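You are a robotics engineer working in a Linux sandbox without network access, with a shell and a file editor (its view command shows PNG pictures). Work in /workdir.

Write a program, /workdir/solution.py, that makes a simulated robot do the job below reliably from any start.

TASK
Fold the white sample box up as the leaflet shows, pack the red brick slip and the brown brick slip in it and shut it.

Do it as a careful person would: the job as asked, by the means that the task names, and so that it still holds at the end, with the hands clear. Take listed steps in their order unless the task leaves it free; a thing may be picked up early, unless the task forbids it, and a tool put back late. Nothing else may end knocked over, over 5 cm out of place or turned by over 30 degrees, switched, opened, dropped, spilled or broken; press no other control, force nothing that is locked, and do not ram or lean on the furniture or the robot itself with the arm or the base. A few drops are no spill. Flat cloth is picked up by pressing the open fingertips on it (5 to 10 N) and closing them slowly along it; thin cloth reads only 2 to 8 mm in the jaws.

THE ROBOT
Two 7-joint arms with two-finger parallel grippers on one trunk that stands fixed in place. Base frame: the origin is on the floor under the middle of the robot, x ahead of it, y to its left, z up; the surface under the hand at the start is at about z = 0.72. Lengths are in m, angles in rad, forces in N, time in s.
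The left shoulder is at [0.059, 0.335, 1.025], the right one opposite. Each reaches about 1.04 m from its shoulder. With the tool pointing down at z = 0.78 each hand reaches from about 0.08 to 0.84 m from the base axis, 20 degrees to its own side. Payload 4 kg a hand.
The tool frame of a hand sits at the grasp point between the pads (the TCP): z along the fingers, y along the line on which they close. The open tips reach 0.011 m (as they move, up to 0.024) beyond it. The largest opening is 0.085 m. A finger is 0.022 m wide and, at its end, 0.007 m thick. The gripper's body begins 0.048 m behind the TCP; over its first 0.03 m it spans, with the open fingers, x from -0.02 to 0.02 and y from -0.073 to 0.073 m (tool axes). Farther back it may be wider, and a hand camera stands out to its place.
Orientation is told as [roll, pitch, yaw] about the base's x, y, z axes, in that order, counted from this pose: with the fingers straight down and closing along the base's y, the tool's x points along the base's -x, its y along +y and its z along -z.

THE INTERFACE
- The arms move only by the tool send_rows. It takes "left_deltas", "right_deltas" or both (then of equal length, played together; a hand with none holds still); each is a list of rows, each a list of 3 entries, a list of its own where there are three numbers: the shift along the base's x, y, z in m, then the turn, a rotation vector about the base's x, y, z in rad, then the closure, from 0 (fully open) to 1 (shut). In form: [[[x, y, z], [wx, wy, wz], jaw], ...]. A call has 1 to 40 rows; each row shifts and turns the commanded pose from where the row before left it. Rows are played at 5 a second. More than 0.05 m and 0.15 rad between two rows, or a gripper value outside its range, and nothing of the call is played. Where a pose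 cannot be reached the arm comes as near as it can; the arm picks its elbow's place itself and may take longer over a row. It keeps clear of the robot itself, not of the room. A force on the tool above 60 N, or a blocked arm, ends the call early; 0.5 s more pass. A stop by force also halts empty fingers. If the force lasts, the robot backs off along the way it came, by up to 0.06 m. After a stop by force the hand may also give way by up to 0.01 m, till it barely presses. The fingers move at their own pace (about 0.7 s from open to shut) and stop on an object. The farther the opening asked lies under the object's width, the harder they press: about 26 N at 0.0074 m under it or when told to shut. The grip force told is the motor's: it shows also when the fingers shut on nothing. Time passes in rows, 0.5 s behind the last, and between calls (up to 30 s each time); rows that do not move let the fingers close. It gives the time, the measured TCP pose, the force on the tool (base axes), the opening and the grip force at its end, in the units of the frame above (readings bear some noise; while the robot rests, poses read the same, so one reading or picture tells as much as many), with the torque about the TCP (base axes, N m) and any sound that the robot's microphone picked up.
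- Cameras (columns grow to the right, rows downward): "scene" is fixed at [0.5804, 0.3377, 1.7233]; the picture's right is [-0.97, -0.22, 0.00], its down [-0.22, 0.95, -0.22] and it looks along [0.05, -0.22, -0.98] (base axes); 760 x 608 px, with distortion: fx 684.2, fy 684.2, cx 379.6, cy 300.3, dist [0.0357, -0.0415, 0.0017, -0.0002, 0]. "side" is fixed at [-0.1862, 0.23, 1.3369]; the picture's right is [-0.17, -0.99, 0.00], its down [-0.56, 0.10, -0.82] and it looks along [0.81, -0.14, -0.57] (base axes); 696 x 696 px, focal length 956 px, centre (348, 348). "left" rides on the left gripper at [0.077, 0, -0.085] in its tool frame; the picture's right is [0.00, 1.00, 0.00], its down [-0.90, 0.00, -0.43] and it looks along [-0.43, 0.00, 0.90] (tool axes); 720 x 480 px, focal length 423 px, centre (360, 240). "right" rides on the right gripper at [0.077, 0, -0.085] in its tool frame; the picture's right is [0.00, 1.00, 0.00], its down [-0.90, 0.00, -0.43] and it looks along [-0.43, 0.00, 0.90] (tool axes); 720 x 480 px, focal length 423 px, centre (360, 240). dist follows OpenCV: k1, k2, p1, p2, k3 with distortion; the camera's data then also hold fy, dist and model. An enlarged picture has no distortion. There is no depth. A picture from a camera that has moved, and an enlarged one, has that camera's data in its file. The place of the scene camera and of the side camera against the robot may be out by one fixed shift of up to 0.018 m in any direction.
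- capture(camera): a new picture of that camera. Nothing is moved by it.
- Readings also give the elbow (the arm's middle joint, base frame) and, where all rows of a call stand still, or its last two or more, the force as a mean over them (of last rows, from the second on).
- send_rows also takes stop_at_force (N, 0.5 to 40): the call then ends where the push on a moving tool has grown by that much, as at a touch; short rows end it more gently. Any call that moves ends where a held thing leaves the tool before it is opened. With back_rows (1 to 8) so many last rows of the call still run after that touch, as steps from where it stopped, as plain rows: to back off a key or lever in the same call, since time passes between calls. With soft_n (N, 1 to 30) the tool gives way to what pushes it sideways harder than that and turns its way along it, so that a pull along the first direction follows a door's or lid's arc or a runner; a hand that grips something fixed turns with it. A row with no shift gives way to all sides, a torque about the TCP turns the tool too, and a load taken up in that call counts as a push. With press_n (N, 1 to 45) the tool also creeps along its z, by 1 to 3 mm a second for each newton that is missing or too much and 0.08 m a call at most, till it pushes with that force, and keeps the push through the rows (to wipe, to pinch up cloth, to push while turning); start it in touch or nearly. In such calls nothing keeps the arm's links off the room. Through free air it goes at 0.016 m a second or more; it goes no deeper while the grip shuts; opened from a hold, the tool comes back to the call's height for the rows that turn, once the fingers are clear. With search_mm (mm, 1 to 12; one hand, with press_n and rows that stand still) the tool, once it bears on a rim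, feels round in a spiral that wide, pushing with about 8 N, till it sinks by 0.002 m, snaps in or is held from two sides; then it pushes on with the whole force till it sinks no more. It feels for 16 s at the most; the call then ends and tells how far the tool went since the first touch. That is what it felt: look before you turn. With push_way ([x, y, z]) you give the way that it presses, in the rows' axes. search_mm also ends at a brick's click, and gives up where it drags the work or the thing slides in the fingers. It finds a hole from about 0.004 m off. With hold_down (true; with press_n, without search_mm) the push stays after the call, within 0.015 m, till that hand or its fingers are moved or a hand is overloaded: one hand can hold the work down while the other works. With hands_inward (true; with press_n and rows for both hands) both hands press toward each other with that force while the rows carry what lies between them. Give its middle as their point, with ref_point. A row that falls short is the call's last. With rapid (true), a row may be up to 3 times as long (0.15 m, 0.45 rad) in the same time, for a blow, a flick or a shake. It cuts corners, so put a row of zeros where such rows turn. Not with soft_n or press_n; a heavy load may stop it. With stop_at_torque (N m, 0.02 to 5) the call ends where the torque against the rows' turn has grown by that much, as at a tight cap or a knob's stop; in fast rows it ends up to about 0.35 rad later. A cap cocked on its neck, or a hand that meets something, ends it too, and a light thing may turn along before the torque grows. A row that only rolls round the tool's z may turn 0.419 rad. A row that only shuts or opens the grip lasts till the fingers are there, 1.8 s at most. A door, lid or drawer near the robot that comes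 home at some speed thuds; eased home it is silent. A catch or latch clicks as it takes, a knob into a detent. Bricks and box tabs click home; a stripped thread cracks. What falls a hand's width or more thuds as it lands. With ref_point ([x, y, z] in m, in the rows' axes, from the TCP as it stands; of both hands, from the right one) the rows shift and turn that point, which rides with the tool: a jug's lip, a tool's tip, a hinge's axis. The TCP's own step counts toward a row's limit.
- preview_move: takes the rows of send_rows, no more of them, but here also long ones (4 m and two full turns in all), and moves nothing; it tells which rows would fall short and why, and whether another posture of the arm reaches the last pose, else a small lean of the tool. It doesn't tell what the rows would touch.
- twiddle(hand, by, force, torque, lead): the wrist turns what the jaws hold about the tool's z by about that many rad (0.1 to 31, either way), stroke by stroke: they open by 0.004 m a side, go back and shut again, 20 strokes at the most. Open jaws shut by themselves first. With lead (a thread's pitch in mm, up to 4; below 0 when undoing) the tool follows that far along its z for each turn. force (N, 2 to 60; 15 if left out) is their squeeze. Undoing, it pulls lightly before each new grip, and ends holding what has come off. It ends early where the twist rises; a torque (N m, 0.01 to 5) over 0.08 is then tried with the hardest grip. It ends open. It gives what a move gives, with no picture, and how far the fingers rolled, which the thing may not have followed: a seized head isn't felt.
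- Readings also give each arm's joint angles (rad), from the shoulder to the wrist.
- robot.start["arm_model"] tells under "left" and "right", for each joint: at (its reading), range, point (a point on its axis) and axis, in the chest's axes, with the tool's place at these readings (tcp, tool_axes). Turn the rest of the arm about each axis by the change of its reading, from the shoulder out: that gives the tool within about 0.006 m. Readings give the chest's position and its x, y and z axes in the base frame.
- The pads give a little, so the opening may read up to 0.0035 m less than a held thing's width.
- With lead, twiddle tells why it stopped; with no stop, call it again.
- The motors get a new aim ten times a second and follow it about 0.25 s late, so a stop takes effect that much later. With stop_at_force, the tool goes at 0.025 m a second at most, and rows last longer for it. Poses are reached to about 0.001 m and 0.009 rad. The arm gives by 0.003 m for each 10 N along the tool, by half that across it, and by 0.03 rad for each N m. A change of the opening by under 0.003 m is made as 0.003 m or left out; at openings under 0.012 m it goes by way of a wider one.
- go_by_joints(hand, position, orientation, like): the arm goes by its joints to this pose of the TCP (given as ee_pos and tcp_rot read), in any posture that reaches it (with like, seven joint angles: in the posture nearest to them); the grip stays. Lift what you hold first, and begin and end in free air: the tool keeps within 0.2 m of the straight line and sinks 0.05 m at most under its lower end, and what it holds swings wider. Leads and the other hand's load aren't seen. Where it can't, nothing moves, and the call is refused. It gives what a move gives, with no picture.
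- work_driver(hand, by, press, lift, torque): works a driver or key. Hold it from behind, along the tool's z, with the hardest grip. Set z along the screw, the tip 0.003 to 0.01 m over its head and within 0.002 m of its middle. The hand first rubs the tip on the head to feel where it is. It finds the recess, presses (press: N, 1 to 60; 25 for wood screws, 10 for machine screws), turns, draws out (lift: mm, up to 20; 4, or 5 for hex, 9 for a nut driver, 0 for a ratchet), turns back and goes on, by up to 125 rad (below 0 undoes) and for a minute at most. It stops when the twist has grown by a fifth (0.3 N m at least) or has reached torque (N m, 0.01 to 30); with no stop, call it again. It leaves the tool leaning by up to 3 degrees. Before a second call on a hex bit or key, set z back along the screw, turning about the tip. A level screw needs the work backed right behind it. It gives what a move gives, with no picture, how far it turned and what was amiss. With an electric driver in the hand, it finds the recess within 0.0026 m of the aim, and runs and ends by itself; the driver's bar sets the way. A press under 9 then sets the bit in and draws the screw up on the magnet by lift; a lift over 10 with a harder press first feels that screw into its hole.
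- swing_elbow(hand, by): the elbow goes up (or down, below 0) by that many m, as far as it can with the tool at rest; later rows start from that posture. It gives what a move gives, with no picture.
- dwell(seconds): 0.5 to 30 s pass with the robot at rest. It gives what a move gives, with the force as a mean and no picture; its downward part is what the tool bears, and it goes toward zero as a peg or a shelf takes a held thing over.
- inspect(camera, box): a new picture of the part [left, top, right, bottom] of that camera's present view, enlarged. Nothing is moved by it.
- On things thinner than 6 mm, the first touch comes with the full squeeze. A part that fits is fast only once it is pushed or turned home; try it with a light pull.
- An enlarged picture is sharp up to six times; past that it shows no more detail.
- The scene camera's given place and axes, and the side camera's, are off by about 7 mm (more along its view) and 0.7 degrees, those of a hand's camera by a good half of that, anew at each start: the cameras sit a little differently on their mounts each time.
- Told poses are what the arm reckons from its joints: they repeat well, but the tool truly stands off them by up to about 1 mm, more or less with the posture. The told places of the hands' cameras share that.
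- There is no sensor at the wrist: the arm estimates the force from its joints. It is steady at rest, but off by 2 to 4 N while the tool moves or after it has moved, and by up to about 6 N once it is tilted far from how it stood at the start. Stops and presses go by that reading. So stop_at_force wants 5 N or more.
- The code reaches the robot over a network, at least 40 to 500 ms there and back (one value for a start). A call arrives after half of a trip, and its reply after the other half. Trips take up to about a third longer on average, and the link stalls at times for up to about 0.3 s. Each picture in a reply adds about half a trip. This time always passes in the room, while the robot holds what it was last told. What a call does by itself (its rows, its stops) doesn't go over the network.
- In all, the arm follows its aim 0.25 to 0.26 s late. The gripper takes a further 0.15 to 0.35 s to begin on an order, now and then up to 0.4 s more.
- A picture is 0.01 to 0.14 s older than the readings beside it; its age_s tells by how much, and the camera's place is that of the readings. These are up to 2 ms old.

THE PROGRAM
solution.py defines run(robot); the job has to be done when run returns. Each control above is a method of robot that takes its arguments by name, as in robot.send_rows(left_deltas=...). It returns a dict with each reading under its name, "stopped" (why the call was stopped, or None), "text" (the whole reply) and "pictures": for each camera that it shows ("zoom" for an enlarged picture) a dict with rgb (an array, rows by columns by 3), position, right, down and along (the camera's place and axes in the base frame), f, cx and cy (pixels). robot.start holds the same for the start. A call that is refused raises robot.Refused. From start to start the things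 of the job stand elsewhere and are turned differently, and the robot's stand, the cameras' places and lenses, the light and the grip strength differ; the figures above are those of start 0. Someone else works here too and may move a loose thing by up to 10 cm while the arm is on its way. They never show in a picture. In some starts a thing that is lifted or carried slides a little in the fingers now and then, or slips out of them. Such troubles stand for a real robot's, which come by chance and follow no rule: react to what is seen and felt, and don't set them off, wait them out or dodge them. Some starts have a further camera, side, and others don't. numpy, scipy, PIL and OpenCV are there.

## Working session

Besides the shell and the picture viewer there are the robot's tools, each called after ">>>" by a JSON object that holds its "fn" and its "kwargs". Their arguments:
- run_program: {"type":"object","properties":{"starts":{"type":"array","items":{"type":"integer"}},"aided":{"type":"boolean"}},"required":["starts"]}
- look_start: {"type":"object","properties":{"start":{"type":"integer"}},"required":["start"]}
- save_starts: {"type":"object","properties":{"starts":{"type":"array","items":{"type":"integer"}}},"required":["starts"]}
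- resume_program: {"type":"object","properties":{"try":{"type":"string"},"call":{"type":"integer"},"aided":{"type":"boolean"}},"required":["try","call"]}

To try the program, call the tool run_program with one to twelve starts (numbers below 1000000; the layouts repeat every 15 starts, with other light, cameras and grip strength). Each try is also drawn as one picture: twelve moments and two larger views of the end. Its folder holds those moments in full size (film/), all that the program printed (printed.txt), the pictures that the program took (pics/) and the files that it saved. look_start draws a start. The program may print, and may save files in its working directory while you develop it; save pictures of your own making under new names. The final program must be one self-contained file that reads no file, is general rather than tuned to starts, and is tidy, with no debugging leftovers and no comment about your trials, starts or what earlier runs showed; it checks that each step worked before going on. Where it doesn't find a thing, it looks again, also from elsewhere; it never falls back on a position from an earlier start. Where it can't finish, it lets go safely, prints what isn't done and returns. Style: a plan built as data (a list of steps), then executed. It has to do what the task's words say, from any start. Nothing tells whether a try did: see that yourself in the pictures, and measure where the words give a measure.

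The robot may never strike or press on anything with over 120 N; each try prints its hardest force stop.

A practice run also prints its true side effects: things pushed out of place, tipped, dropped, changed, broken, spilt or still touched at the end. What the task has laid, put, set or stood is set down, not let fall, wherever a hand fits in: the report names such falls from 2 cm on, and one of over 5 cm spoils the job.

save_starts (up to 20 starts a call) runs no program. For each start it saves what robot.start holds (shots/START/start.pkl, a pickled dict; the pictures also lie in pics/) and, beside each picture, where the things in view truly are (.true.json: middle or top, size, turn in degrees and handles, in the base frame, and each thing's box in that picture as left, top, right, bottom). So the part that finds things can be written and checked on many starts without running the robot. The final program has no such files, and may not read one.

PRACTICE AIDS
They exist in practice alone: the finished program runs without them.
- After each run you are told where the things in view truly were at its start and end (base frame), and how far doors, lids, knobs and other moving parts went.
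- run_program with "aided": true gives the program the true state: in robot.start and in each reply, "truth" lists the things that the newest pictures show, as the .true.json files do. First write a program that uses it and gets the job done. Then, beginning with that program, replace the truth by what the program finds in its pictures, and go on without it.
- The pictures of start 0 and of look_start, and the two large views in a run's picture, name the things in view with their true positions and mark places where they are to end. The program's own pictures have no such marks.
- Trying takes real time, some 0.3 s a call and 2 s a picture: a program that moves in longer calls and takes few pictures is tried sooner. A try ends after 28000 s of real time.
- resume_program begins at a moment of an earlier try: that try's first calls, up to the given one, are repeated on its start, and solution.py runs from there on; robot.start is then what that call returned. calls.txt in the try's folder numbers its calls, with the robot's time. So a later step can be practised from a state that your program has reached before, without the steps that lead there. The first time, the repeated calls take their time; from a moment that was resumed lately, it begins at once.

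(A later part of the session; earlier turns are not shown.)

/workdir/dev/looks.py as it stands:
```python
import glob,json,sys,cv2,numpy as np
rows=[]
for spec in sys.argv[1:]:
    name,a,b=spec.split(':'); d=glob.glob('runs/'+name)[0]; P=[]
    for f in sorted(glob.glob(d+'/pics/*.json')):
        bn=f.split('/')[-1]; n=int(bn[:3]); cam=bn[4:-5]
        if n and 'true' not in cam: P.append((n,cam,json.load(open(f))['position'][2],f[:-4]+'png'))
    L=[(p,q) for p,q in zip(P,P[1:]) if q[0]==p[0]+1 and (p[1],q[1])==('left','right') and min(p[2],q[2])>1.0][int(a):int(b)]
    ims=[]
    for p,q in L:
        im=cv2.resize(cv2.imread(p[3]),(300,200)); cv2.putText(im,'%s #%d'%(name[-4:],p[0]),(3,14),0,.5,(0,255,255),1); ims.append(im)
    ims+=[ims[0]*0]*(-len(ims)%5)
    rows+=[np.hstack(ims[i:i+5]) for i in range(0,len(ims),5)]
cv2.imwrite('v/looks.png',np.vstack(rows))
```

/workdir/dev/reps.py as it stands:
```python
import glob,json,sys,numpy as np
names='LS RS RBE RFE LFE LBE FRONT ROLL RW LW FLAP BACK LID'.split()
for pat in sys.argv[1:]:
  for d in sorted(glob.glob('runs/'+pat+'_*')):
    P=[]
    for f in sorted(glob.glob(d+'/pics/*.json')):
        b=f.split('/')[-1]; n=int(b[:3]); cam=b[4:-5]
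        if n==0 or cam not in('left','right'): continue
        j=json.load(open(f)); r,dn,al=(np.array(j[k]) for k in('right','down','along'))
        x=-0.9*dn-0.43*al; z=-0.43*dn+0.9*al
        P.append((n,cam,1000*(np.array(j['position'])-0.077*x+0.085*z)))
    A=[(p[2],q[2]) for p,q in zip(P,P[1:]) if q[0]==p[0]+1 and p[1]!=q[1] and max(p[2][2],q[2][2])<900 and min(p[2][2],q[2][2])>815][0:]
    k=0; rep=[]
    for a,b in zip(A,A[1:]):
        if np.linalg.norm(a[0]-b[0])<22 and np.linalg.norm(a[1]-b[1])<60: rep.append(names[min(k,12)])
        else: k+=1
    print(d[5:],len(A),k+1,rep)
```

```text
truly, at the start (base frame, m): white sample box middle [0.546, 0.098, 0.721], turned -67.0 degrees; red brick slip middle [0.396, -0.067, 0.73], turned 7.0 degrees; white sample box inside top [0.548, 0.099, 0.723], turned -67.0 degrees; brown brick slip middle [0.563, -0.154, 0.73], turned 163.0 degrees; white sample box left side middle [0.506, 0.191, 0.721], turned to 0.0 degrees (shut 90.0, open 0.0); white sample box right front ear middle [0.499, -0.032, 0.721], turned to 0.0 degrees (shut 90.0, open 0.0); white sample box left back ear middle [0.592, 0.227, 0.721], turned to 0.0 degrees (shut 90.0, open 0.0); white sample box left front ear middle [0.419, 0.153, 0.721], turned to 0.0 degrees (shut 90.0, open 0.0); white sample box right side middle [0.586, 0.005, 0.721], turned to 0.0 degrees (shut 90.0, open 0.0); white sample box back wall middle [0.632, 0.135, 0.721], turned to -0.0 degrees (shut 90.0, open 0.0); white sample box front wall middle [0.46, 0.061, 0.721], turned to -0.0 degrees (shut 90.0, open 0.0); white sample box left lid wing middle [0.68, 0.255, 0.721], turned to 0.0 degrees (shut 90.0, open 0.0); white sample box inner wall middle [0.418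, 0.043, 0.721], turned to 0.0 degrees (shut 90.0, open 0.0); white sample box wall top middle [0.439, 0.052, 0.721], turned to 0.0 degrees (shut 90.0, open 0.0); white sample box right back ear middle [0.671, 0.042, 0.721], turned to 0.0 degrees (shut 90.0, open 0.0); white sample box lid middle [0.714, 0.17, 0.721], turned to 0.0 degrees (shut 90.0, open 0.0)
truly, at the end (base frame, m): white sample box middle [0.391, 0.02, 0.721], turned -64.0 degrees; red brick slip middle [0.382, 0.057, 0.733], turned 22.0 degrees; white sample box inside top [0.392, 0.021, 0.723], turned -64.0 degrees; brown brick slip middle [0.408, -0.004, 0.733], turned -154.0 degrees; white sample box wall top middle [0.327, -0.012, 0.761], turned to 90.4 degrees (shut 90.0, open 0.0); white sample box right front ear middle [0.353, -0.063, 0.741], turned to 89.5 degrees (shut 90.0, open 0.0); white sample box lid flap middle [0.335, -0.008, 0.748], turned to 86.9 degrees (shut 90.0, open 0.0); white sample box lid middle [0.397, 0.023, 0.762], turned to 92.1 degrees (shut 90.0, open 0.0); white sample box right lid wing middle [0.429, -0.047, 0.748], turned to 93.0 degrees (shut 90.0, open 0.0); white sample box inner wall middle [0.331, -0.01, 0.741], turned to 88.6 degrees (shut 90.0, open 0.0); white sample box front wall middle [0.324, -0.013, 0.741], turned to 89.2 degrees (shut 90.0, open 0.0); white sample box right side middle [0.427, -0.054, 0.741], turned to 89.2 degrees (shut 90.0, open 0.0); white sample box left back ear middle [0.429, 0.104, 0.74], turned to 89.4 degrees (shut 90.0, open 0.0); white sample box left lid wing middle [0.361, 0.091, 0.747], turned to 90.7 degrees (shut 90.0, open 0.0); white sample box back wall middle [0.459, 0.053, 0.741], turned to 86.6 degrees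 (shut 90.0, open 0.0); white sample box left side middle [0.355, 0.092, 0.741], turned to 91.7 degrees (shut 90.0, open 0.0)
truly, parts that move: white sample box left side turns from 90 (shut) to 0 (open) degrees: 0 at the start, 0 to 160.7 on the way, 91.7 at the end; white sample box right front ear turns from 90 (shut) to 0 (open) degrees: 0 at the start, -78.9 to 148.2 on the way, 89.5 at the end; white sample box left back ear turns from 90 (shut) to 0 (open) degrees: 0 at the start, -75 to 164.3 on the way, 89.4 at the end; white sample box left front ear turns from 90 (shut) to 0 (open) degrees: 0 at the start, -75 to 153.1 on the way, 89.5 at the end; white sample box right side turns from 90 (shut) to 0 (open) degrees: 0 at the start, 0 to 161.5 on the way, 89.2 at the end; white sample box back wall turns from 90 (shut) to 0 (open) degrees: -0 at the start, -1.6 to 90.6 on the way, 86.6 at the end; white sample box front wall turns from 90 (shut) to 0 (open) degrees: -0 at the start, -0.2 to 90.8 on the way, 89.2 at the end; white sample box left lid wing turns from 90 (shut) to 0 (open) degrees: 0 at the start, 0 to 172 on the way, 90.7 at the end
The box is packed and shut.

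start 8096: the program ran to its end; ended at 610 s after 264 calls; force stops 0; side effects: none; picture: runs/105_start8096/film.png
truly, at the start (base frame, m): white sample box middle [0.591, 0.161, 0.721], turned -72.0 degrees; red brick slip middle [0.413, 0.035, 0.73], turned -106.0 degrees; white sample box inside top [0.592, 0.161, 0.723], turned -72.0 degrees; brown brick slip middle [0.522, -0.185, 0.73], turned -135.0 degrees; white sample box left front ear middle [0.469, 0.227, 0.721], turned to 0.0 degrees (shut 90.0, open 0.0); white sample box left side middle [0.559, 0.257, 0.721], turned to 0.0 degrees (shut 90.0, open 0.0); white sample box front wall middle [0.502, 0.131, 0.721], turned to -0.0 degrees (shut 90.0, open 0.0); white sample box wall top middle [0.48, 0.124, 0.721], turned to 0.0 degrees (shut 90.0, open 0.0); white sample box inner wall middle [0.459, 0.117, 0.721], turned to 0.0 degrees (shut 90.0, open 0.0); white sample box right front ear middle [0.533, 0.035, 0.721], turned to 0.0 degrees (shut 90.0, open 0.0); white sample box left back ear middle [0.647, 0.286, 0.721], turned to 0.0 degrees (shut 90.0, open 0.0); white sample box back wall middle [0.68, 0.191, 0.721], turned to -0.0 degrees (shut 90.0, open 0.0); white sample box right side middle [0.623, 0.065, 0.721], turned to 0.0 degrees (shut 90.0, open 0.0); white sample box right back ear middle [0.711, 0.095, 0.721], turned to 0.0 degrees (shut 90.0, open 0.0); white sample box left lid wing middle [0.737, 0.306, 0.721], turned to 0.0 degrees (shut 90.0, open 0.0); white sample box lid middle [0.764, 0.219, 0.721], turned to 0.0 degrees (shut 90.0, open 0.0)
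truly, at the end (base frame, m): white sample box middle [0.431, 0.065, 0.721], turned -59.0 degrees; red brick slip middle [0.419, 0.097, 0.733], turned -149.0 degrees; white sample box inside top [0.433, 0.066, 0.723], turned -59.0 degrees; brown brick slip middle [0.453, 0.041, 0.733], turned -147.0 degrees; white sample box wall top middle [0.37, 0.028, 0.761], turned to 88.8 degrees (shut 90.0, open 0.0); white sample box right front ear middle [0.4, -0.021, 0.741], turned to 89.5 degrees (shut 90.0, open 0.0); white sample box lid flap middle [0.377, 0.033, 0.744], turned to 85.5 degrees (shut 90.0, open 0.0); white sample box front wall middle [0.368, 0.027, 0.741], turned to 89.2 degrees (shut 90.0, open 0.0); white sample box inner wall middle [0.374, 0.03, 0.741], turned to 90.2 degrees (shut 90.0, open 0.0); white sample box left back ear middle [0.462, 0.152, 0.741], turned to 89.2 degrees (shut 90.0, open 0.0); white sample box lid middle [0.437, 0.068, 0.76], turned to 93.7 degrees (shut 90.0, open 0.0); white sample box right lid wing middle [0.475, 0.002, 0.745], turned to 92.2 degrees (shut 90.0, open 0.0); white sample box left front ear middle [0.341, 0.078, 0.741], turned to 89.5 degrees (shut 90.0, open 0.0); white sample box right side middle [0.473, -0.005, 0.741], turned to 89.4 degrees (shut 90.0, open 0.0); white sample box left lid wing middle [0.396, 0.133, 0.745], turned to 90.5 degrees (shut 90.0, open 0.0); white sample box back wall middle [0.496, 0.103, 0.741], turned to 86.8 degrees (shut 90.0, open 0.0)
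truly, parts that move: white sample box left front ear turns from 90 (shut) to 0 (open) degrees: 0 at the start, -76.1 to 151.1 on the way, 89.5 at the end; white sample box left side turns from 90 (shut) to 0 (open) degrees: 0 at the start, 0 to 160.8 on the way, 89.4 at the end; white sample box front wall turns from 90 (shut) to 0 (open) degrees: -0 at the start, -0.2 to 90.8 on the way, 89.2 at the end; white sample box wall top turns from 90 (shut) to 0 (open) degrees: 0 at the start, 0 to 92.8 on the way, 88.8 at the end; white sample box inner wall turns from 90 (shut) to 0 (open) degrees: 0 at the start, 0 to 124.5 on the way, 90.2 at the end; white sample box right front ear turns from 90 (shut) to 0 (open) degrees: 0 at the start, -78.8 to 152.7 on the way, 89.5 at the end; white sample box left back ear turns from 90 (shut) to 0 (open) degrees: 0 at the start, -76.1 to 164.5 on the way, 89.2 at the end; white sample box back wall turns from 90 (shut) to 0 (open) degrees: -0 at the start, -0.8 to 90.6 on the way, 86.8 at the end
The box is packed and shut.

start 8112: the program ran to its end; ended at 566 s after 273 calls; force stops 0; side effects: none; picture: runs/105_start8112/film.png
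truly, at the start (base frame, m): white sample box middle [0.619, 0.152, 0.721], turned -42.0 degrees; red brick slip middle [0.398, -0.061, 0.73], turned 126.0 degrees; white sample box inside top [0.62, 0.153, 0.723], turned -42.0 degrees; brown brick slip middle [0.542, -0.137, 0.73], turned -84.0 degrees; white sample box left back ear middle [0.605, 0.288, 0.721], turned to 0.0 degrees (shut 90.0, open 0.0); white sample box left side middle [0.543, 0.219, 0.721], turned to 0.0 degrees (shut 90.0, open 0.0); white sample box left lid wing middle [0.673, 0.351, 0.721], turned to 0.0 degrees (shut 90.0, open 0.0); white sample box back wall middle [0.681, 0.222, 0.721], turned to -0.0 degrees (shut 90.0, open 0.0); white sample box left front ear middle [0.481, 0.148, 0.721], turned to 0.0 degrees (shut 90.0, open 0.0); white sample box inner wall middle [0.527, 0.048, 0.721], turned to 0.0 degrees (shut 90.0, open 0.0); white sample box right front ear middle [0.632, 0.014, 0.721], turned to 0.0 degrees (shut 90.0, open 0.0); white sample box wall top middle [0.542, 0.065, 0.721], turned to 0.0 degrees (shut 90.0, open 0.0); white sample box lid middle [0.74, 0.288, 0.721], turned to 0.0 degrees (shut 90.0, open 0.0); white sample box front wall middle [0.557, 0.082, 0.721], turned to -0.0 degrees (shut 90.0, open 0.0); leaflet middle [0.824, -0.151, 0.853], turned -122.0 degrees; white sample box lid flap middle [0.796, 0.351, 0.721], turned to 0.0 degrees (shut 90.0, open 0.0)
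truly, at the end (base frame, m): white sample box middle [0.466, -0.016, 0.721], turned -40.0 degrees; red brick slip middle [0.444, 0.011, 0.733], turned 51.0 degrees; white sample box inside top [0.467, -0.014, 0.723], turned -40.0 degrees; white sample box wall top middle [0.42, -0.07, 0.761], turned to 86.2 degrees (shut 90.0, open 0.0); white sample box front wall middle [0.417, -0.072, 0.741], turned to 89.2 degrees (shut 90.0, open 0.0); white sample box inner wall middle [0.422, -0.067, 0.742], turned to 92.8 degrees (shut 90.0, open 0.0); white sample box lid flap middle [0.424, -0.064, 0.739], turned to 88.0 degrees (shut 90.0, open 0.0); white sample box left front ear middle [0.376, -0.032, 0.741], turned to 89.5 degrees (shut 90.0, open 0.0); white sample box right front ear middle [0.463, -0.107, 0.741], turned to 89.5 degrees (shut 90.0, open 0.0); white sample box lid middle [0.469, -0.012, 0.757], turned to 92.3 degrees (shut 90.0, open 0.0); white sample box left back ear middle [0.466, 0.077, 0.741], turned to 89.7 degrees (shut 90.0, open 0.0); white sample box left lid wing middle [0.409, 0.036, 0.743], turned to 89.8 degrees (shut 90.0, open 0.0); white sample box left side middle [0.403, 0.037, 0.741], turned to 89.3 degrees (shut 90.0, open 0.0); white sample box back wall middle [0.514, 0.041, 0.741], turned to 90.3 degrees (shut 90.0, open 0.0); white sample box right lid wing middle [0.526, -0.063, 0.743], turned to 92.1 degrees (shut 90.0, open 0.0); white sample box right side middle [0.528, -0.069, 0.741], turned to 89.3 degrees (shut 90.0, open 0.0)
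truly, parts that move: white sample box left back ear turns from 90 (shut) to 0 (open) degrees: 0 at the start, -65.3 to 165.5 on the way, 89.7 at the end; white sample box left side turns from 90 (shut) to 0 (open) degrees: 0 at the start, 0 to 157.9 on the way, 89.3 at the end; white sample box left lid wing turns from 90 (shut) to 0 (open) degrees: 0 at the start, 0 to 172 on the way, 89.8 at the end; white sample box back wall turns from 90 (shut) to 0 (open) degrees: -0 at the start, -0.7 to 90.7 on the way, 90.3 at the end; white sample box left front ear turns from 90 (shut) to 0 (open) degrees: 0 at the start, -65.3 to 162.3 on the way, 89.5 at the end; white sample box inner wall turns from 90 (shut) to 0 (open) degrees: 0 at the start, 0 to 127.5 on the way, 92.8 at the end; white sample box right front ear turns from 90 (shut) to 0 (open) degrees: 0 at the start, -75.2 to 146.3 on the way, 89.5 at the end; white sample box wall top turns from 90 (shut) to 0 (open) degrees: 0 at the start, 0 to 90.7 on the way, 86.2 at the end
The box is packed and shut.

start 8128: the program ran to its end; ended at 579 s after 262 calls; force stops 0; side effects: none; picture: runs/105_start8128/film.png
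truly, at the start (base frame, m): white sample box middle [0.587, 0.051, 0.721], turned -97.0 degrees; red brick slip middle [0.362, 0.084, 0.73], turned -149.0 degrees; white sample box inside top [0.589, 0.051, 0.723], turned -97.0 degrees; brown brick slip middle [0.397, -0.133, 0.73], turned -75.0 degrees; white sample box left front ear middle [0.506, 0.163, 0.721], turned to 0.0 degrees (shut 90.0, open 0.0); white sample box left side middle [0.6, 0.151, 0.721], turned to 0.0 degrees (shut 90.0, open 0.0); white sample box left back ear middle [0.692, 0.139, 0.721], turned to 0.0 degrees (shut 90.0, open 0.0); leaflet middle [0.73, -0.286, 0.853], turned -164.0 degrees; white sample box front wall middle [0.494, 0.063, 0.721], turned to -0.0 degrees (shut 90.0, open 0.0); white sample box wall top middle [0.471, 0.066, 0.721], turned to 0.0 degrees (shut 90.0, open 0.0); white sample box inner wall middle [0.449, 0.069, 0.721], turned to 0.0 degrees (shut 90.0, open 0.0); white sample box right front ear middle [0.48, -0.037, 0.721], turned to 0.0 degrees (shut 90.0, open 0.0); white sample box right side middle [0.574, -0.05, 0.721], turned to 0.0 degrees (shut 90.0, open 0.0); white sample box back wall middle [0.68, 0.039, 0.721], turned to -0.0 degrees (shut 90.0, open 0.0); white sample box left lid wing middle [0.782, 0.118, 0.721], turned to 0.0 degrees (shut 90.0, open 0.0); white sample box right back ear middle [0.666, -0.061, 0.721], turned to 0.0 degrees (shut 90.0, open 0.0)
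truly, at the end (base frame, m): white sample box middle [0.408, 0.081, 0.721], turned -90.0 degrees; red brick slip middle [0.414, 0.112, 0.733], turned 0.0 degrees; white sample box inside top [0.41, 0.081, 0.723], turned -90.0 degrees; brown brick slip middle [0.415, 0.051, 0.733], turned -1.0 degrees; white sample box right lid wing middle [0.411, 0.004, 0.743], turned to 90.3 degrees (shut 90.0, open 0.0); white sample box right side middle [0.409, 0.0, 0.741], turned to 89.2 degrees (shut 90.0, open 0.0); white sample box left lid wing middle [0.41, 0.158, 0.743], turned to 90.5 degrees (shut 90.0, open 0.0); white sample box left side middle [0.408, 0.163, 0.741], turned to 89.2 degrees (shut 90.0, open 0.0); white sample box left back ear middle [0.479, 0.141, 0.741], turned to 89.7 degrees (shut 90.0, open 0.0); white sample box right back ear middle [0.479, 0.022, 0.741], turned to 89.7 degrees (shut 90.0, open 0.0); white sample box lid middle [0.413, 0.081, 0.758], turned to 91.8 degrees (shut 90.0, open 0.0); white sample box right front ear middle [0.338, 0.023, 0.741], turned to 89.5 degrees (shut 90.0, open 0.0); white sample box wall top middle [0.337, 0.081, 0.761], turned to 89.9 degrees (shut 90.0, open 0.0); white sample box left front ear middle [0.337, 0.138, 0.741], turned to 89.5 degrees (shut 90.0, open 0.0); white sample box back wall middle [0.482, 0.082, 0.741], turned to 90.4 degrees (shut 90.0, open 0.0); white sample box inner wall middle [0.341, 0.081, 0.741], turned to 89.1 degrees (shut 90.0, open 0.0)
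truly, parts that move: white sample box left front ear turns from 90 (shut) to 0 (open) degrees: 0 at the start, -78.9 to 154 on the way, 89.5 at the end; white sample box left side turns from 90 (shut) to 0 (open) degrees: 0 at the start, 0 to 161.4 on the way, 89.2 at the end; white sample box left back ear turns from 90 (shut) to 0 (open) degrees: 0 at the start, -78.9 to 154.7 on the way, 89.7 at the end; white sample box front wall turns from 90 (shut) to 0 (open) degrees: -0 at the start, -0.1 to 90.7 on the way, 89.2 at the end; white sample box wall top turns from 90 (shut) to 0 (open) degrees: 0 at the start, 0 to 94.4 on the way, 89.9 at the end; white sample box inner wall turns from 90 (shut) to 0 (open) degrees: 0 at the start, 0 to 124.9 on the way, 89.1 at the end; white sample box right front ear turns from 90 (shut) to 0 (open) degrees: 0 at the start, -77.5 to 153.6 on the way, 89.5 at the end; white sample box right side turns from 90 (shut) to 0 (open) degrees: 0 at the start, 0 to 161 on the way, 89.2 at the end
The box is packed and shut.

start 8144: the program ran to its end; ended at 542 s after 271 calls; force stops 0; side effects: none; picture: runs/105_start8144/film.png
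truly, at the start (base frame, m): white sample box middle [0.623, 0.17, 0.721], turned -52.0 degrees; red brick slip middle [0.441, 0.029, 0.73], turned -149.0 degrees; white sample box inside top [0.625, 0.171, 0.723], turned -52.0 degrees; brown brick slip middle [0.747, -0.057, 0.73], turned 30.0 degrees; white sample box left side middle [0.561, 0.25, 0.721], turned to 0.0 degrees (shut 90.0, open 0.0); white sample box left back ear middle [0.635, 0.306, 0.721], turned to 0.0 degrees (shut 90.0, open 0.0); white sample box left front ear middle [0.486, 0.191, 0.721], turned to 0.0 degrees (shut 90.0, open 0.0); white sample box back wall middle [0.697, 0.227, 0.721], turned to -0.0 degrees (shut 90.0, open 0.0); white sample box left lid wing middle [0.713, 0.356, 0.721], turned to 0.0 degrees (shut 90.0, open 0.0); white sample box front wall middle [0.549, 0.112, 0.721], turned to -0.0 degrees (shut 90.0, open 0.0); white sample box wall top middle [0.531, 0.098, 0.721], turned to 0.0 degrees (shut 90.0, open 0.0); white sample box lid middle [0.767, 0.282, 0.721], turned to 0.0 degrees (shut 90.0, open 0.0); white sample box inner wall middle [0.513, 0.084, 0.721], turned to 0.0 degrees (shut 90.0, open 0.0); white sample box right side middle [0.685, 0.09, 0.721], turned to 0.0 degrees (shut 90.0, open 0.0); white sample box right back ear middle [0.759, 0.147, 0.721], turned to 0.0 degrees (shut 90.0, open 0.0); white sample box right front ear middle [0.61, 0.032, 0.721], turned to 0.0 degrees (shut 90.0, open 0.0)
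truly, at the end (base frame, m): white sample box middle [0.486, 0.025, 0.721], turned -44.0 degrees; red brick slip middle [0.467, 0.053, 0.733], turned -137.0 degrees; white sample box inside top [0.487, 0.026, 0.723], turned -44.0 degrees; brown brick slip middle [0.514, 0.007, 0.733], turned 46.0 degrees; white sample box wall top middle [0.436, -0.026, 0.761], turned to 87.7 degrees (shut 90.0, open 0.0); white sample box lid flap middle [0.442, -0.02, 0.746], turned to 86.3 degrees (shut 90.0, open 0.0); white sample box front wall middle [0.434, -0.029, 0.741], turned to 89.2 degrees (shut 90.0, open 0.0); white sample box inner wall middle [0.439, -0.023, 0.742], turned to 91.2 degrees (shut 90.0, open 0.0); white sample box right front ear middle [0.478, -0.066, 0.741], turned to 89.5 degrees (shut 90.0, open 0.0); white sample box left front ear middle [0.395, 0.014, 0.741], turned to 89.5 degrees (shut 90.0, open 0.0); white sample box lid middle [0.491, 0.03, 0.761], turned to 92.8 degrees (shut 90.0, open 0.0); white sample box left back ear middle [0.493, 0.117, 0.741], turned to 89.2 degrees (shut 90.0, open 0.0); white sample box left lid wing middle [0.434, 0.082, 0.746], turned to 89.6 degrees (shut 90.0, open 0.0); white sample box left side middle [0.428, 0.082, 0.741], turned to 89.3 degrees (shut 90.0, open 0.0); white sample box right lid wing middle [0.544, -0.026, 0.746], turned to 92.2 degrees (shut 90.0, open 0.0); white sample box right side middle [0.545, -0.033, 0.741], turned to 89.3 degrees (shut 90.0, open 0.0)
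truly, parts that move: white sample box left side turns from 90 (shut) to 0 (open) degrees: 0 at the start, 0 to 160.7 on the way, 89.3 at the end; white sample box left back ear turns from 90 (shut) to 0 (open) degrees: 0 at the start, -75.9 to 163.8 on the way, 89.2 at the end; white sample box left front ear turns from 90 (shut) to 0 (open) degrees: 0 at the start, -75.9 to 154.3 on the way, 89.5 at the end; white sample box back wall turns from 90 (shut) to 0 (open) degrees: -0 at the start, -0.7 to 90.6 on the way, 86.7 at the end; white sample box left lid wing turns from 90 (shut) to 0 (open) degrees: 0 at the start, 0 to 172 on the way, 89.6 at the end; white sample box front wall turns from 90 (shut) to 0 (open) degrees: -0 at the start, -0.1 to 90.8 on the way, 89.2 at the end; white sample box wall top turns from 90 (shut) to 0 (open) degrees: 0 at the start, 0 to 92.3 on the way, 87.7 at the end; white sample box lid turns from 90 (shut) to 0 (open) degrees: 0 at the start, -0.3 to 92.8 on the way, 92.8 at the end
The box is packed and shut.
```

```bash
cd /workdir && cmp solution.py dev/final_105.py && echo same; wc -l solution.py; ls runs | grep '^105'; python3 dev/reps.py 105; python3 dev/looks.py 105_start8112:-4:99; ls runs/105_start8112; ls runs/105_start8112/film
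```

```text
same
1973 solution.py
105_start8000
105_start8016
105_start8032
105_start8048
105_start8064
105_start8080
105_start8096
105_start8112
105_start8128
105_start8144
105_start8000 13 13 []
105_start8016 12 12 []
105_start8032 13 13 []
105_start8048 12 12 []
105_start8064 13 13 []
105_start8080 13 13 []
105_start8096 13 13 []
105_start8112 13 13 []
105_start8128 13 13 []
105_start8144 13 13 []
calls.txt
film
film.png
pics
printed.txt
solution.py
00_0s.png
01_27s.png
02_54s.png
03_82s.png
04_122s.png
05_152s.png
06_204s.png
07_265s.png
08_315s.png
09_393s.png
10_487s.png
11_566s.png
```

```bash
cd /workdir && for d in runs/105_*; do echo "== $d"; cat $d/printed.txt | tail -8; done; sed -n 1,60p runs/105_start8112/calls.txt
```

```text
== runs/105_start8000
The box is packed and shut.
== runs/105_start8016
The box is packed and shut.
== runs/105_start8032
The box is packed and shut.
== runs/105_start8048
The box is packed and shut.
== runs/105_start8064
The box is packed and shut.
== runs/105_start8080
The box is packed and shut.
== runs/105_start8096
The box is packed and shut.
== runs/105_start8112
The box is packed and shut.
== runs/105_start8128
The box is packed and shut.
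== runs/105_start8144
The box is packed and shut.
1 1.6 s swing_elbow
2 2.8 s swing_elbow
3 5.4 s send_rows
4 5.6 s capture
5 10.2 s send_rows
6 10.3 s capture
7 10.6 s capture
8 16.9 s send_rows
9 17.1 s capture
10 17.3 s capture
11 20.4 s send_rows
12 20.5 s capture
13 20.8 s capture
14 26.6 s send_rows
15 26.7 s capture
16 28.1 s send_rows
17 31.8 s send_rows
18 35.4 s send_rows
19 35.5 s capture
20 35.8 s capture
21 42.5 s send_rows
22 42.6 s capture
23 42.8 s capture
24 44.3 s send_rows
25 46.2 s send_rows
26 47.8 s send_rows
27 49.4 s send_rows
28 51.7 s send_rows
29 53.5 s send_rows
30 55.2 s send_rows
31 61.6 s send_rows
32 64.9 s send_rows
33 66.8 s send_rows
34 69.2 s send_rows
35 69.4 s capture
36 69.7 s capture
37 76.0 s send_rows
38 76.1 s capture
39 76.3 s capture
40 77.8 s send_rows
41 79.6 s send_rows
42 81.7 s send_rows
43 83.3 s send_rows
44 90.8 s send_rows
45 95.2 s send_rows
46 96.4 s send_rows
47 100.5 s send_rows
48 100.6 s capture
49 100.8 s capture
50 111.7 s send_rows
51 111.8 s capture
52 112.1 s capture
53 113.4 s send_rows
54 115.5 s send_rows
55 121.8 s send_rows
56 127.1 s send_rows
57 128.5 s send_rows
58 131.9 s send_rows
59 132.1 s capture
60 132.3 s capture
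```

View /workdir/v/looks.png

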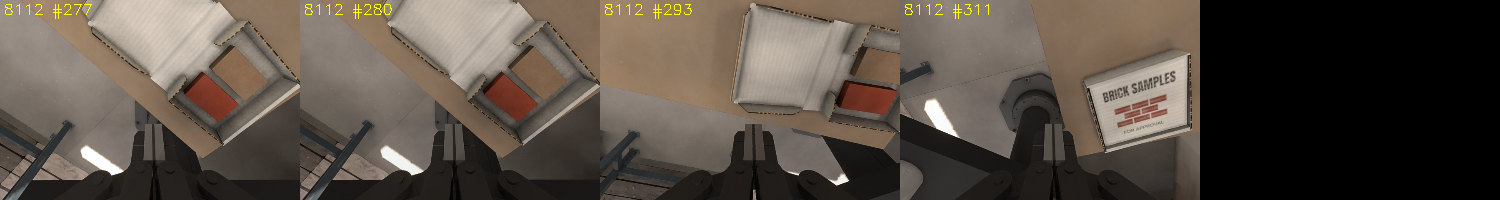

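View /workdir/runs/105_start8112/film.png

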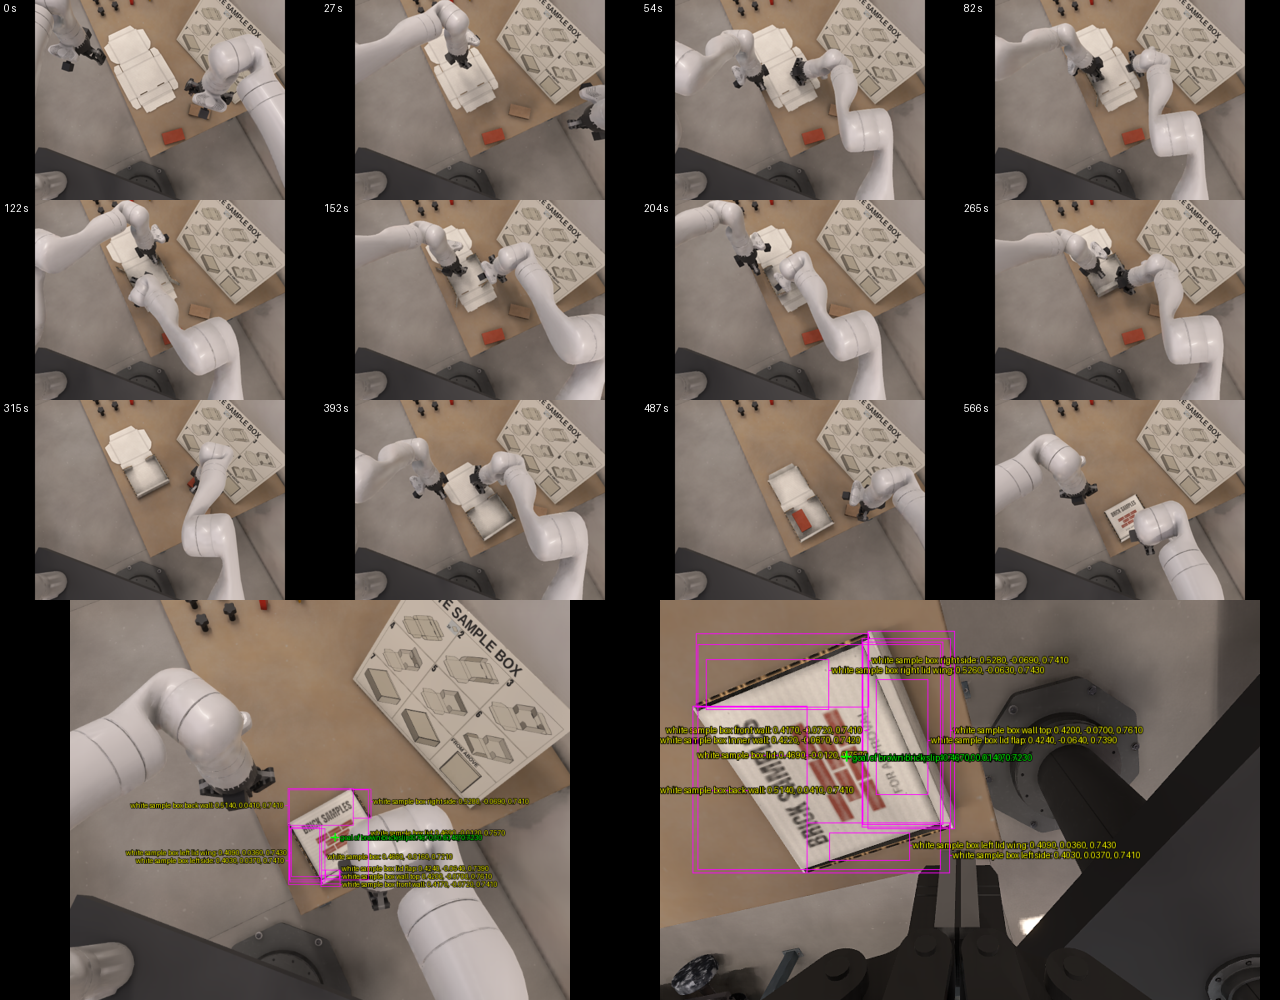

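```bash
cd /workdir && cat dev/looks.py; python3 dev/looks.py $(for s in 8000 8016 8032 8048 8064 8080 8096 8112 8128 8144; do echo 105_start$s:-3:99; done); grep -n "def raise_flap" -A75 solution.py
```

```text
import glob,json,sys,cv2,numpy as np
rows=[]
for spec in sys.argv[1:]:
    name,a,b=spec.split(':'); d=glob.glob('runs/'+name)[0]; P=[]
    for f in sorted(glob.glob(d+'/pics/*.json')):
        bn=f.split('/')[-1]; n=int(bn[:3]); cam=bn[4:-5]
        if n and 'true' not in cam: P.append((n,cam,json.load(open(f))['position'][2],f[:-4]+'png'))
    L=[(p,q) for p,q in zip(P,P[1:]) if q[0]==p[0]+1 and (p[1],q[1])==('left','right') and min(p[2],q[2])>1.0][int(a):int(b)]
    ims=[]
    for p,q in L:
        im=cv2.resize(cv2.imread(p[3]),(300,200)); cv2.putText(im,'%s #%d'%(name[-4:],p[0]),(3,14),0,.5,(0,255,255),1); ims.append(im)
    ims+=[ims[0]*0]*(-len(ims)%5)
    rows+=[np.hstack(ims[i:i+5]) for i in range(0,len(ims),5)]
cv2.imwrite('v/looks.png',np.vstack(rows))
1236:    def raise_flap(self, name, reach, along, grip, spots, bends):
1237-        """Lifts a flat flap by its edge, more firmly if the finger slides off, and pushes it on through some bends.
1238-
1239-        A bend: where the leading corner of the fingers is (out from the hinge, up) and how it pushes (inward, up).
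1240-        """
1241-        box, arms = self.box, self.arms
1242-        _, flat_out, distance, _ = PANELS[name]
1243-        out = box.way(*flat_out)
1244-        root = vec(*flat_out) * distance + vec(*along)
1245-        lead, ground = FINGER_WIDTH / 2, 0.0
1246-
1247-        def point(s, z):
1248-            return box.at(*root, z + ground) + out * (s + lead)
1249-
1250-        def stroke(s, z, inward=0.0, upward=0.0):
1251-            return self.pushing(hand, placed(stance, point(s, z)), upward * UP - inward * out)
1252-
1253-        def by_edge(radius, angle, below, squeeze):
1254-            c, s = np.cos(np.radians(angle)), np.sin(np.radians(angle))
1255-            bend = CREASE / radius * min(angle / 18, 1)
1256-            return stroke(reach + radius * (c - 1) + 1.5 * s, max(1.5 + radius * s - 1.5 * c - below, 0),
1257-                          squeeze * c + bend * s, bend * c - squeeze * s)
1258-
1259-        keys = [(reach + 8, 2), (0, reach - 12), bends[-1][:2]]
1260-        work = self.edge_stances(out)[:, None] + [np.r_[point(s, z), 0, 0, 0, 0] for s, z in keys]
1261-        hand, way, (hold,) = self.share(work, [box.at(*spot, CARD) for spot in spots], [box, box.folded({name: 90})])
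1262-        holder, stance = other(hand), way[0]
1263-        lead = -(tip_corners(stance) @ out).min()
1264-        land = placed(stance, point(reach + 7, lowest(stance)))
1265-        self.take_hold(hand, shifted(land, HOVER * UP), hold, 0.45 * grip * out - 42 * UP,
1266-                       [shifted(land, 4 * UP), land, shifted(land, -4 * UP)])
1267-        ground, idle = arms.pose(hand)[2] - TABLE, arms.force(hand)
1268-        for squeeze in grip + vec(0, 2, 4, 5):
1269-            arms.move({hand: [stroke(reach + 1, 0, 2, -4), stroke(reach, 0, squeeze, -3)]}, step=5)
1270-            self.follow(holder)
1271-            root += vec(*flat_out) * felt((arms.pose(hand)[:3] - point(reach, 0)) @ out)
1272-            arms.move({hand: [by_edge(reach, angle, 0, squeeze) for angle in (7, 15, 24, 34)]}, step=6)
1273-            self.follow(holder)
1274-            way = [stroke(reach + 7, reach / 2), stroke(reach + 7, 2)]
1275-            if (arms.force(hand) - idle) @ out > 5:
1276-                break
1277-            arms.move({hand: way + [stroke(reach + 7, 0, 0, -4)]}, step=8)
1278-        below, squeeze = reach * np.sin(np.radians(10)), 0.85 * grip
1279-        way += [stroke(reach + 3, 0, 0, -2), stroke(reach, 0, squeeze, -2)]
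1280-        for angle in (14, 22, 31, 41, 53, 65, 77, 90):
1281-            slide = max(angle - 41, 0) / 49
1282-            lower = below + (0.3 * min(reach, 55) - below) * slide
1283-            way.append(by_edge(reach, angle, lower, squeeze * max(1 - angle / 75, 0)))
1284-        way += [stroke(*bend) for bend in bends]
1285-        arms.move({hand: way + way[-1:]}, step=8)
1286-        self.follow(holder)
1287-        return hand, stroke
1288-
1289-    def fold_flap(self, name, reach, along, grip, spots, end, stiffest=CREASE):
1290-        """Bends a flap so far over that it springs back to stand up."""
1291-        radius = 0.74 * reach
1292-
1293-        def bend(angle, share=1.0):
1294-            c, s = np.cos(np.radians(angle)), np.sin(np.radians(angle))
1295-            push = share * np.interp(angle, (132, 148), (CREASE, stiffest)) / radius
1296-            return radius * c + 1.5 * s, 1.5 + radius * s - 1.5 * c, push * s, push * c
1297-
1298-        bends = [bend(angle) for angle in np.linspace(90, end, int((end - 90) / 9) + 1)[1:]]
1299-        hand, stroke = self.raise_flap(name, reach, along, grip, spots, bends)
1300-        back = [stroke(*bend(angle, 0)) for angle in np.linspace(end - 15, 70, 7)]
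1301-        self.arms.move({hand: back + [stroke(reach * 0.6, reach + 12)]}, step=8)
1302-        self.release(other(hand))
1303-        self.box.angles[name] = 0.547 * (end - 12)
1304-
1305-    def fold_side(self, name):
1306-        x = PANELS[name][1][0]
1307-        self.make_room([(x * 129, -12), (x * 129, 12)])
1308-        self.fold_flap(name, 39.5, (0, 0), 21, [(-x * a, 0) for a in (0, 25)], 163, 950)
1309-
1310-    def sweep(self, name, stance, angles):
1311-        """Places for the fingers that hold an ear at these angles."""
```

```bash
cd /workdir && grep -nE "open\(|truth|pickle|imwrite|\.save\(|np\.load|start [0-9]|trial|debug|TODO|earlier" solution.py; echo ---; grep -n "print(" solution.py; echo ---; python3 -m pyflakes solution.py 2>&1 | head; tail -120 solution.py; for d in runs/105_*; do cmp $d/solution.py solution.py && echo same; done
```

```text
---
1943:        print(f"{words}: {trouble}")
1947:        print(f"let go: {trouble}")
1973:    print("Not done: " + "; ".join(step.words for step in undone) if undone else "The box is packed and shut.")
---
python3.13: No module named pyflakes
        else:
            arms.move({hand: strokes(lower[::-1] + [(50, 25, 30, 0)])}, step=12)
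            raise Failed("the lid's flap is stuck above the front wall")
        now = arms.pose(holder)
        arms.move({holder: [now, shifted(now, 8 * UP - 10 * out), shifted(now, 60 * UP - 70 * out)]}, step=15)
        shut = poses(stance[None], *home[-1])[0][0]
        arms.move({hand: strokes(home) + [self.pushing(hand, shut, -2 * out - 7 * UP)] * 2}, step=6)
        arms.move({hand: [shifted(arms.pose(hand), 8 * UP)]}, step=3)
        arms.move({hand: [shifted(arms.pose(hand), 60 * UP)]}, step=15)
        box.angles.update({"back wall": 90, "lid": 90, "lid flap": 90})

    def let_go(self):
        """Sets down what is held, and takes both hands off the work."""
        arms = self.arms
        arms.settle(*HANDS)
        for hand in HANDS:
            pose, width = arms.pose(hand), arms.width(hand)
            if pose[6] == 0 and width > 40:
                arms.lower(hand, placed(pose, (*pose[:2], TABLE)))
                arms.settle(hand)
            if 1.5 < width < 70:
                arms.move({hand: [gapped(arms.aim[hand], width + 12)] * 3})
        lifts = {hand: UP * np.clip(TABLE + 110 - arms.aim[hand][2], 0, 70) for hand in HANDS}
        arms.move({hand: [shifted(arms.aim[hand], lifts[hand])] for hand in HANDS}, step=12)


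# ---------------------------------------------------------------- the plan

def stands(least):
    return lambda job, name: job.box.angles[name] >= least


def front_raised(job):
    angles = job.box.angles
    return angles["wall top"] + angles["inner wall"] >= 60 and angles["front wall"] >= 7


def front_locked(job):
    return job.box.angles["front wall"] >= 80 and job.arms.clicks > 0


def lies_aside(job, colour):
    return job.packed(colour) and np.ptp(np.sign(job.box.local(job.slips[colour].edges())[:, 0])) == 0


def back_creased(job):
    return job.box.angles["back wall"] >= 5


def lid_shut(job):
    return lid_lies_level(job.views, job.box)


def side_way(name):
    """A side that is bent far over presses its ears outward."""
    return {name: (0, 50, 110), **{name.replace("side", ear): (0, -15, -60) for ear in ("front ear", "back ear")}}


TRIES = 5
FRONT_WAY = {"front wall": (0, 0, 21, 51, 91), "wall top": (0, 6, 6, 33, 82), "inner wall": (0, 75, 75, 75, 100)}
LID_WAY = {"back wall": (0, 15, 50, 90, 92), "lid": (0, 0, 40, 55, 92)}

# What is done, how and to what; the angles that panels take on their way; how to tell that it has worked.
Step = collections.namedtuple("Step", "words action arguments way worked")
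PLAN = [
    *[Step(f"fold the {name} up", Job.fold_side, (name,), side_way(name), stands(66))
      for name in ("left side", "right side")],
    *[Step(f"fold the {name} in", Job.fold_ear, (name,), {name: (-80, 130)}, stands(66))
      for name in ("right back ear", "right front ear", "left front ear", "left back ear")],
    Step("crease the front", Job.raise_front, (), FRONT_WAY, front_raised),
    Step("roll the front over the ears and lock it", Job.roll_front, (), FRONT_WAY, front_locked),
    Step("bring the lid within reach", Job.draw_near, (), {}, Job.lies_near),
    *[Step(f"fold the {name} up", Job.fold_lid_flap, (name,), {name: (0, 130)}, stands(least))
      for name, least in (("right lid wing", 76), ("left lid wing", 76), ("lid flap", 48))],
    Step("pack the red slip", Job.pack, ("red",), {}, Job.packed),
    Step("push the red slip aside", Job.push_aside, ("red",), {}, lies_aside),
    Step("pack the brown slip", Job.pack, ("brown",), {}, Job.packed),
    Step("leave the red slip in the box", Job.pack, ("red",), {}, Job.packed),
    Step("crease the back wall", Job.crease_back, (), LID_WAY, back_creased),
    Step("shut the lid", Job.shut_lid, (), LID_WAY, lid_shut),
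]


def attempt(job, words, action, *arguments):
    """Tells whether an action ran to its end; if not, whatever the reason, the hands let go."""
    try:
        action(job, *arguments)
        return True
    except Exception as trouble:
        print(f"{words}: {trouble}")
    try:
        job.let_go()
    except (Failed, job.arms.robot.Refused) as trouble:
        print(f"let go: {trouble}")
    return False


def carry_out(job, step):
    """Tries a step, in another posture each time, till a look shows that it has worked; tells whether it has.

    A fold may have worked though it was cut short; any other step has to run to its end.
    """
    job.tried = []
    for _ in range(TRIES):
        job.chosen = None
        ran = attempt(job, step.words, step.action, *step.arguments)
        if not any(attempt(job, "look at the box", Job.look, step.way) for _ in range(2)):
            return False
        if (ran or step.way) and step.worked(job, *step.arguments):
            return True
        job.tried += [job.chosen] if job.chosen else []
    return False


def run(robot):
    job, undone = Job(robot), list(PLAN)
    if any(attempt(job, "find the things", Job.survey) for _ in range(TRIES)):
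        while undone and carry_out(job, undone[0]):
            undone.pop(0)
    print("Not done: " + "; ".join(step.words for step in undone) if undone else "The box is packed and shut.")
same
same
same
same
same
same
same
same
same
same
```

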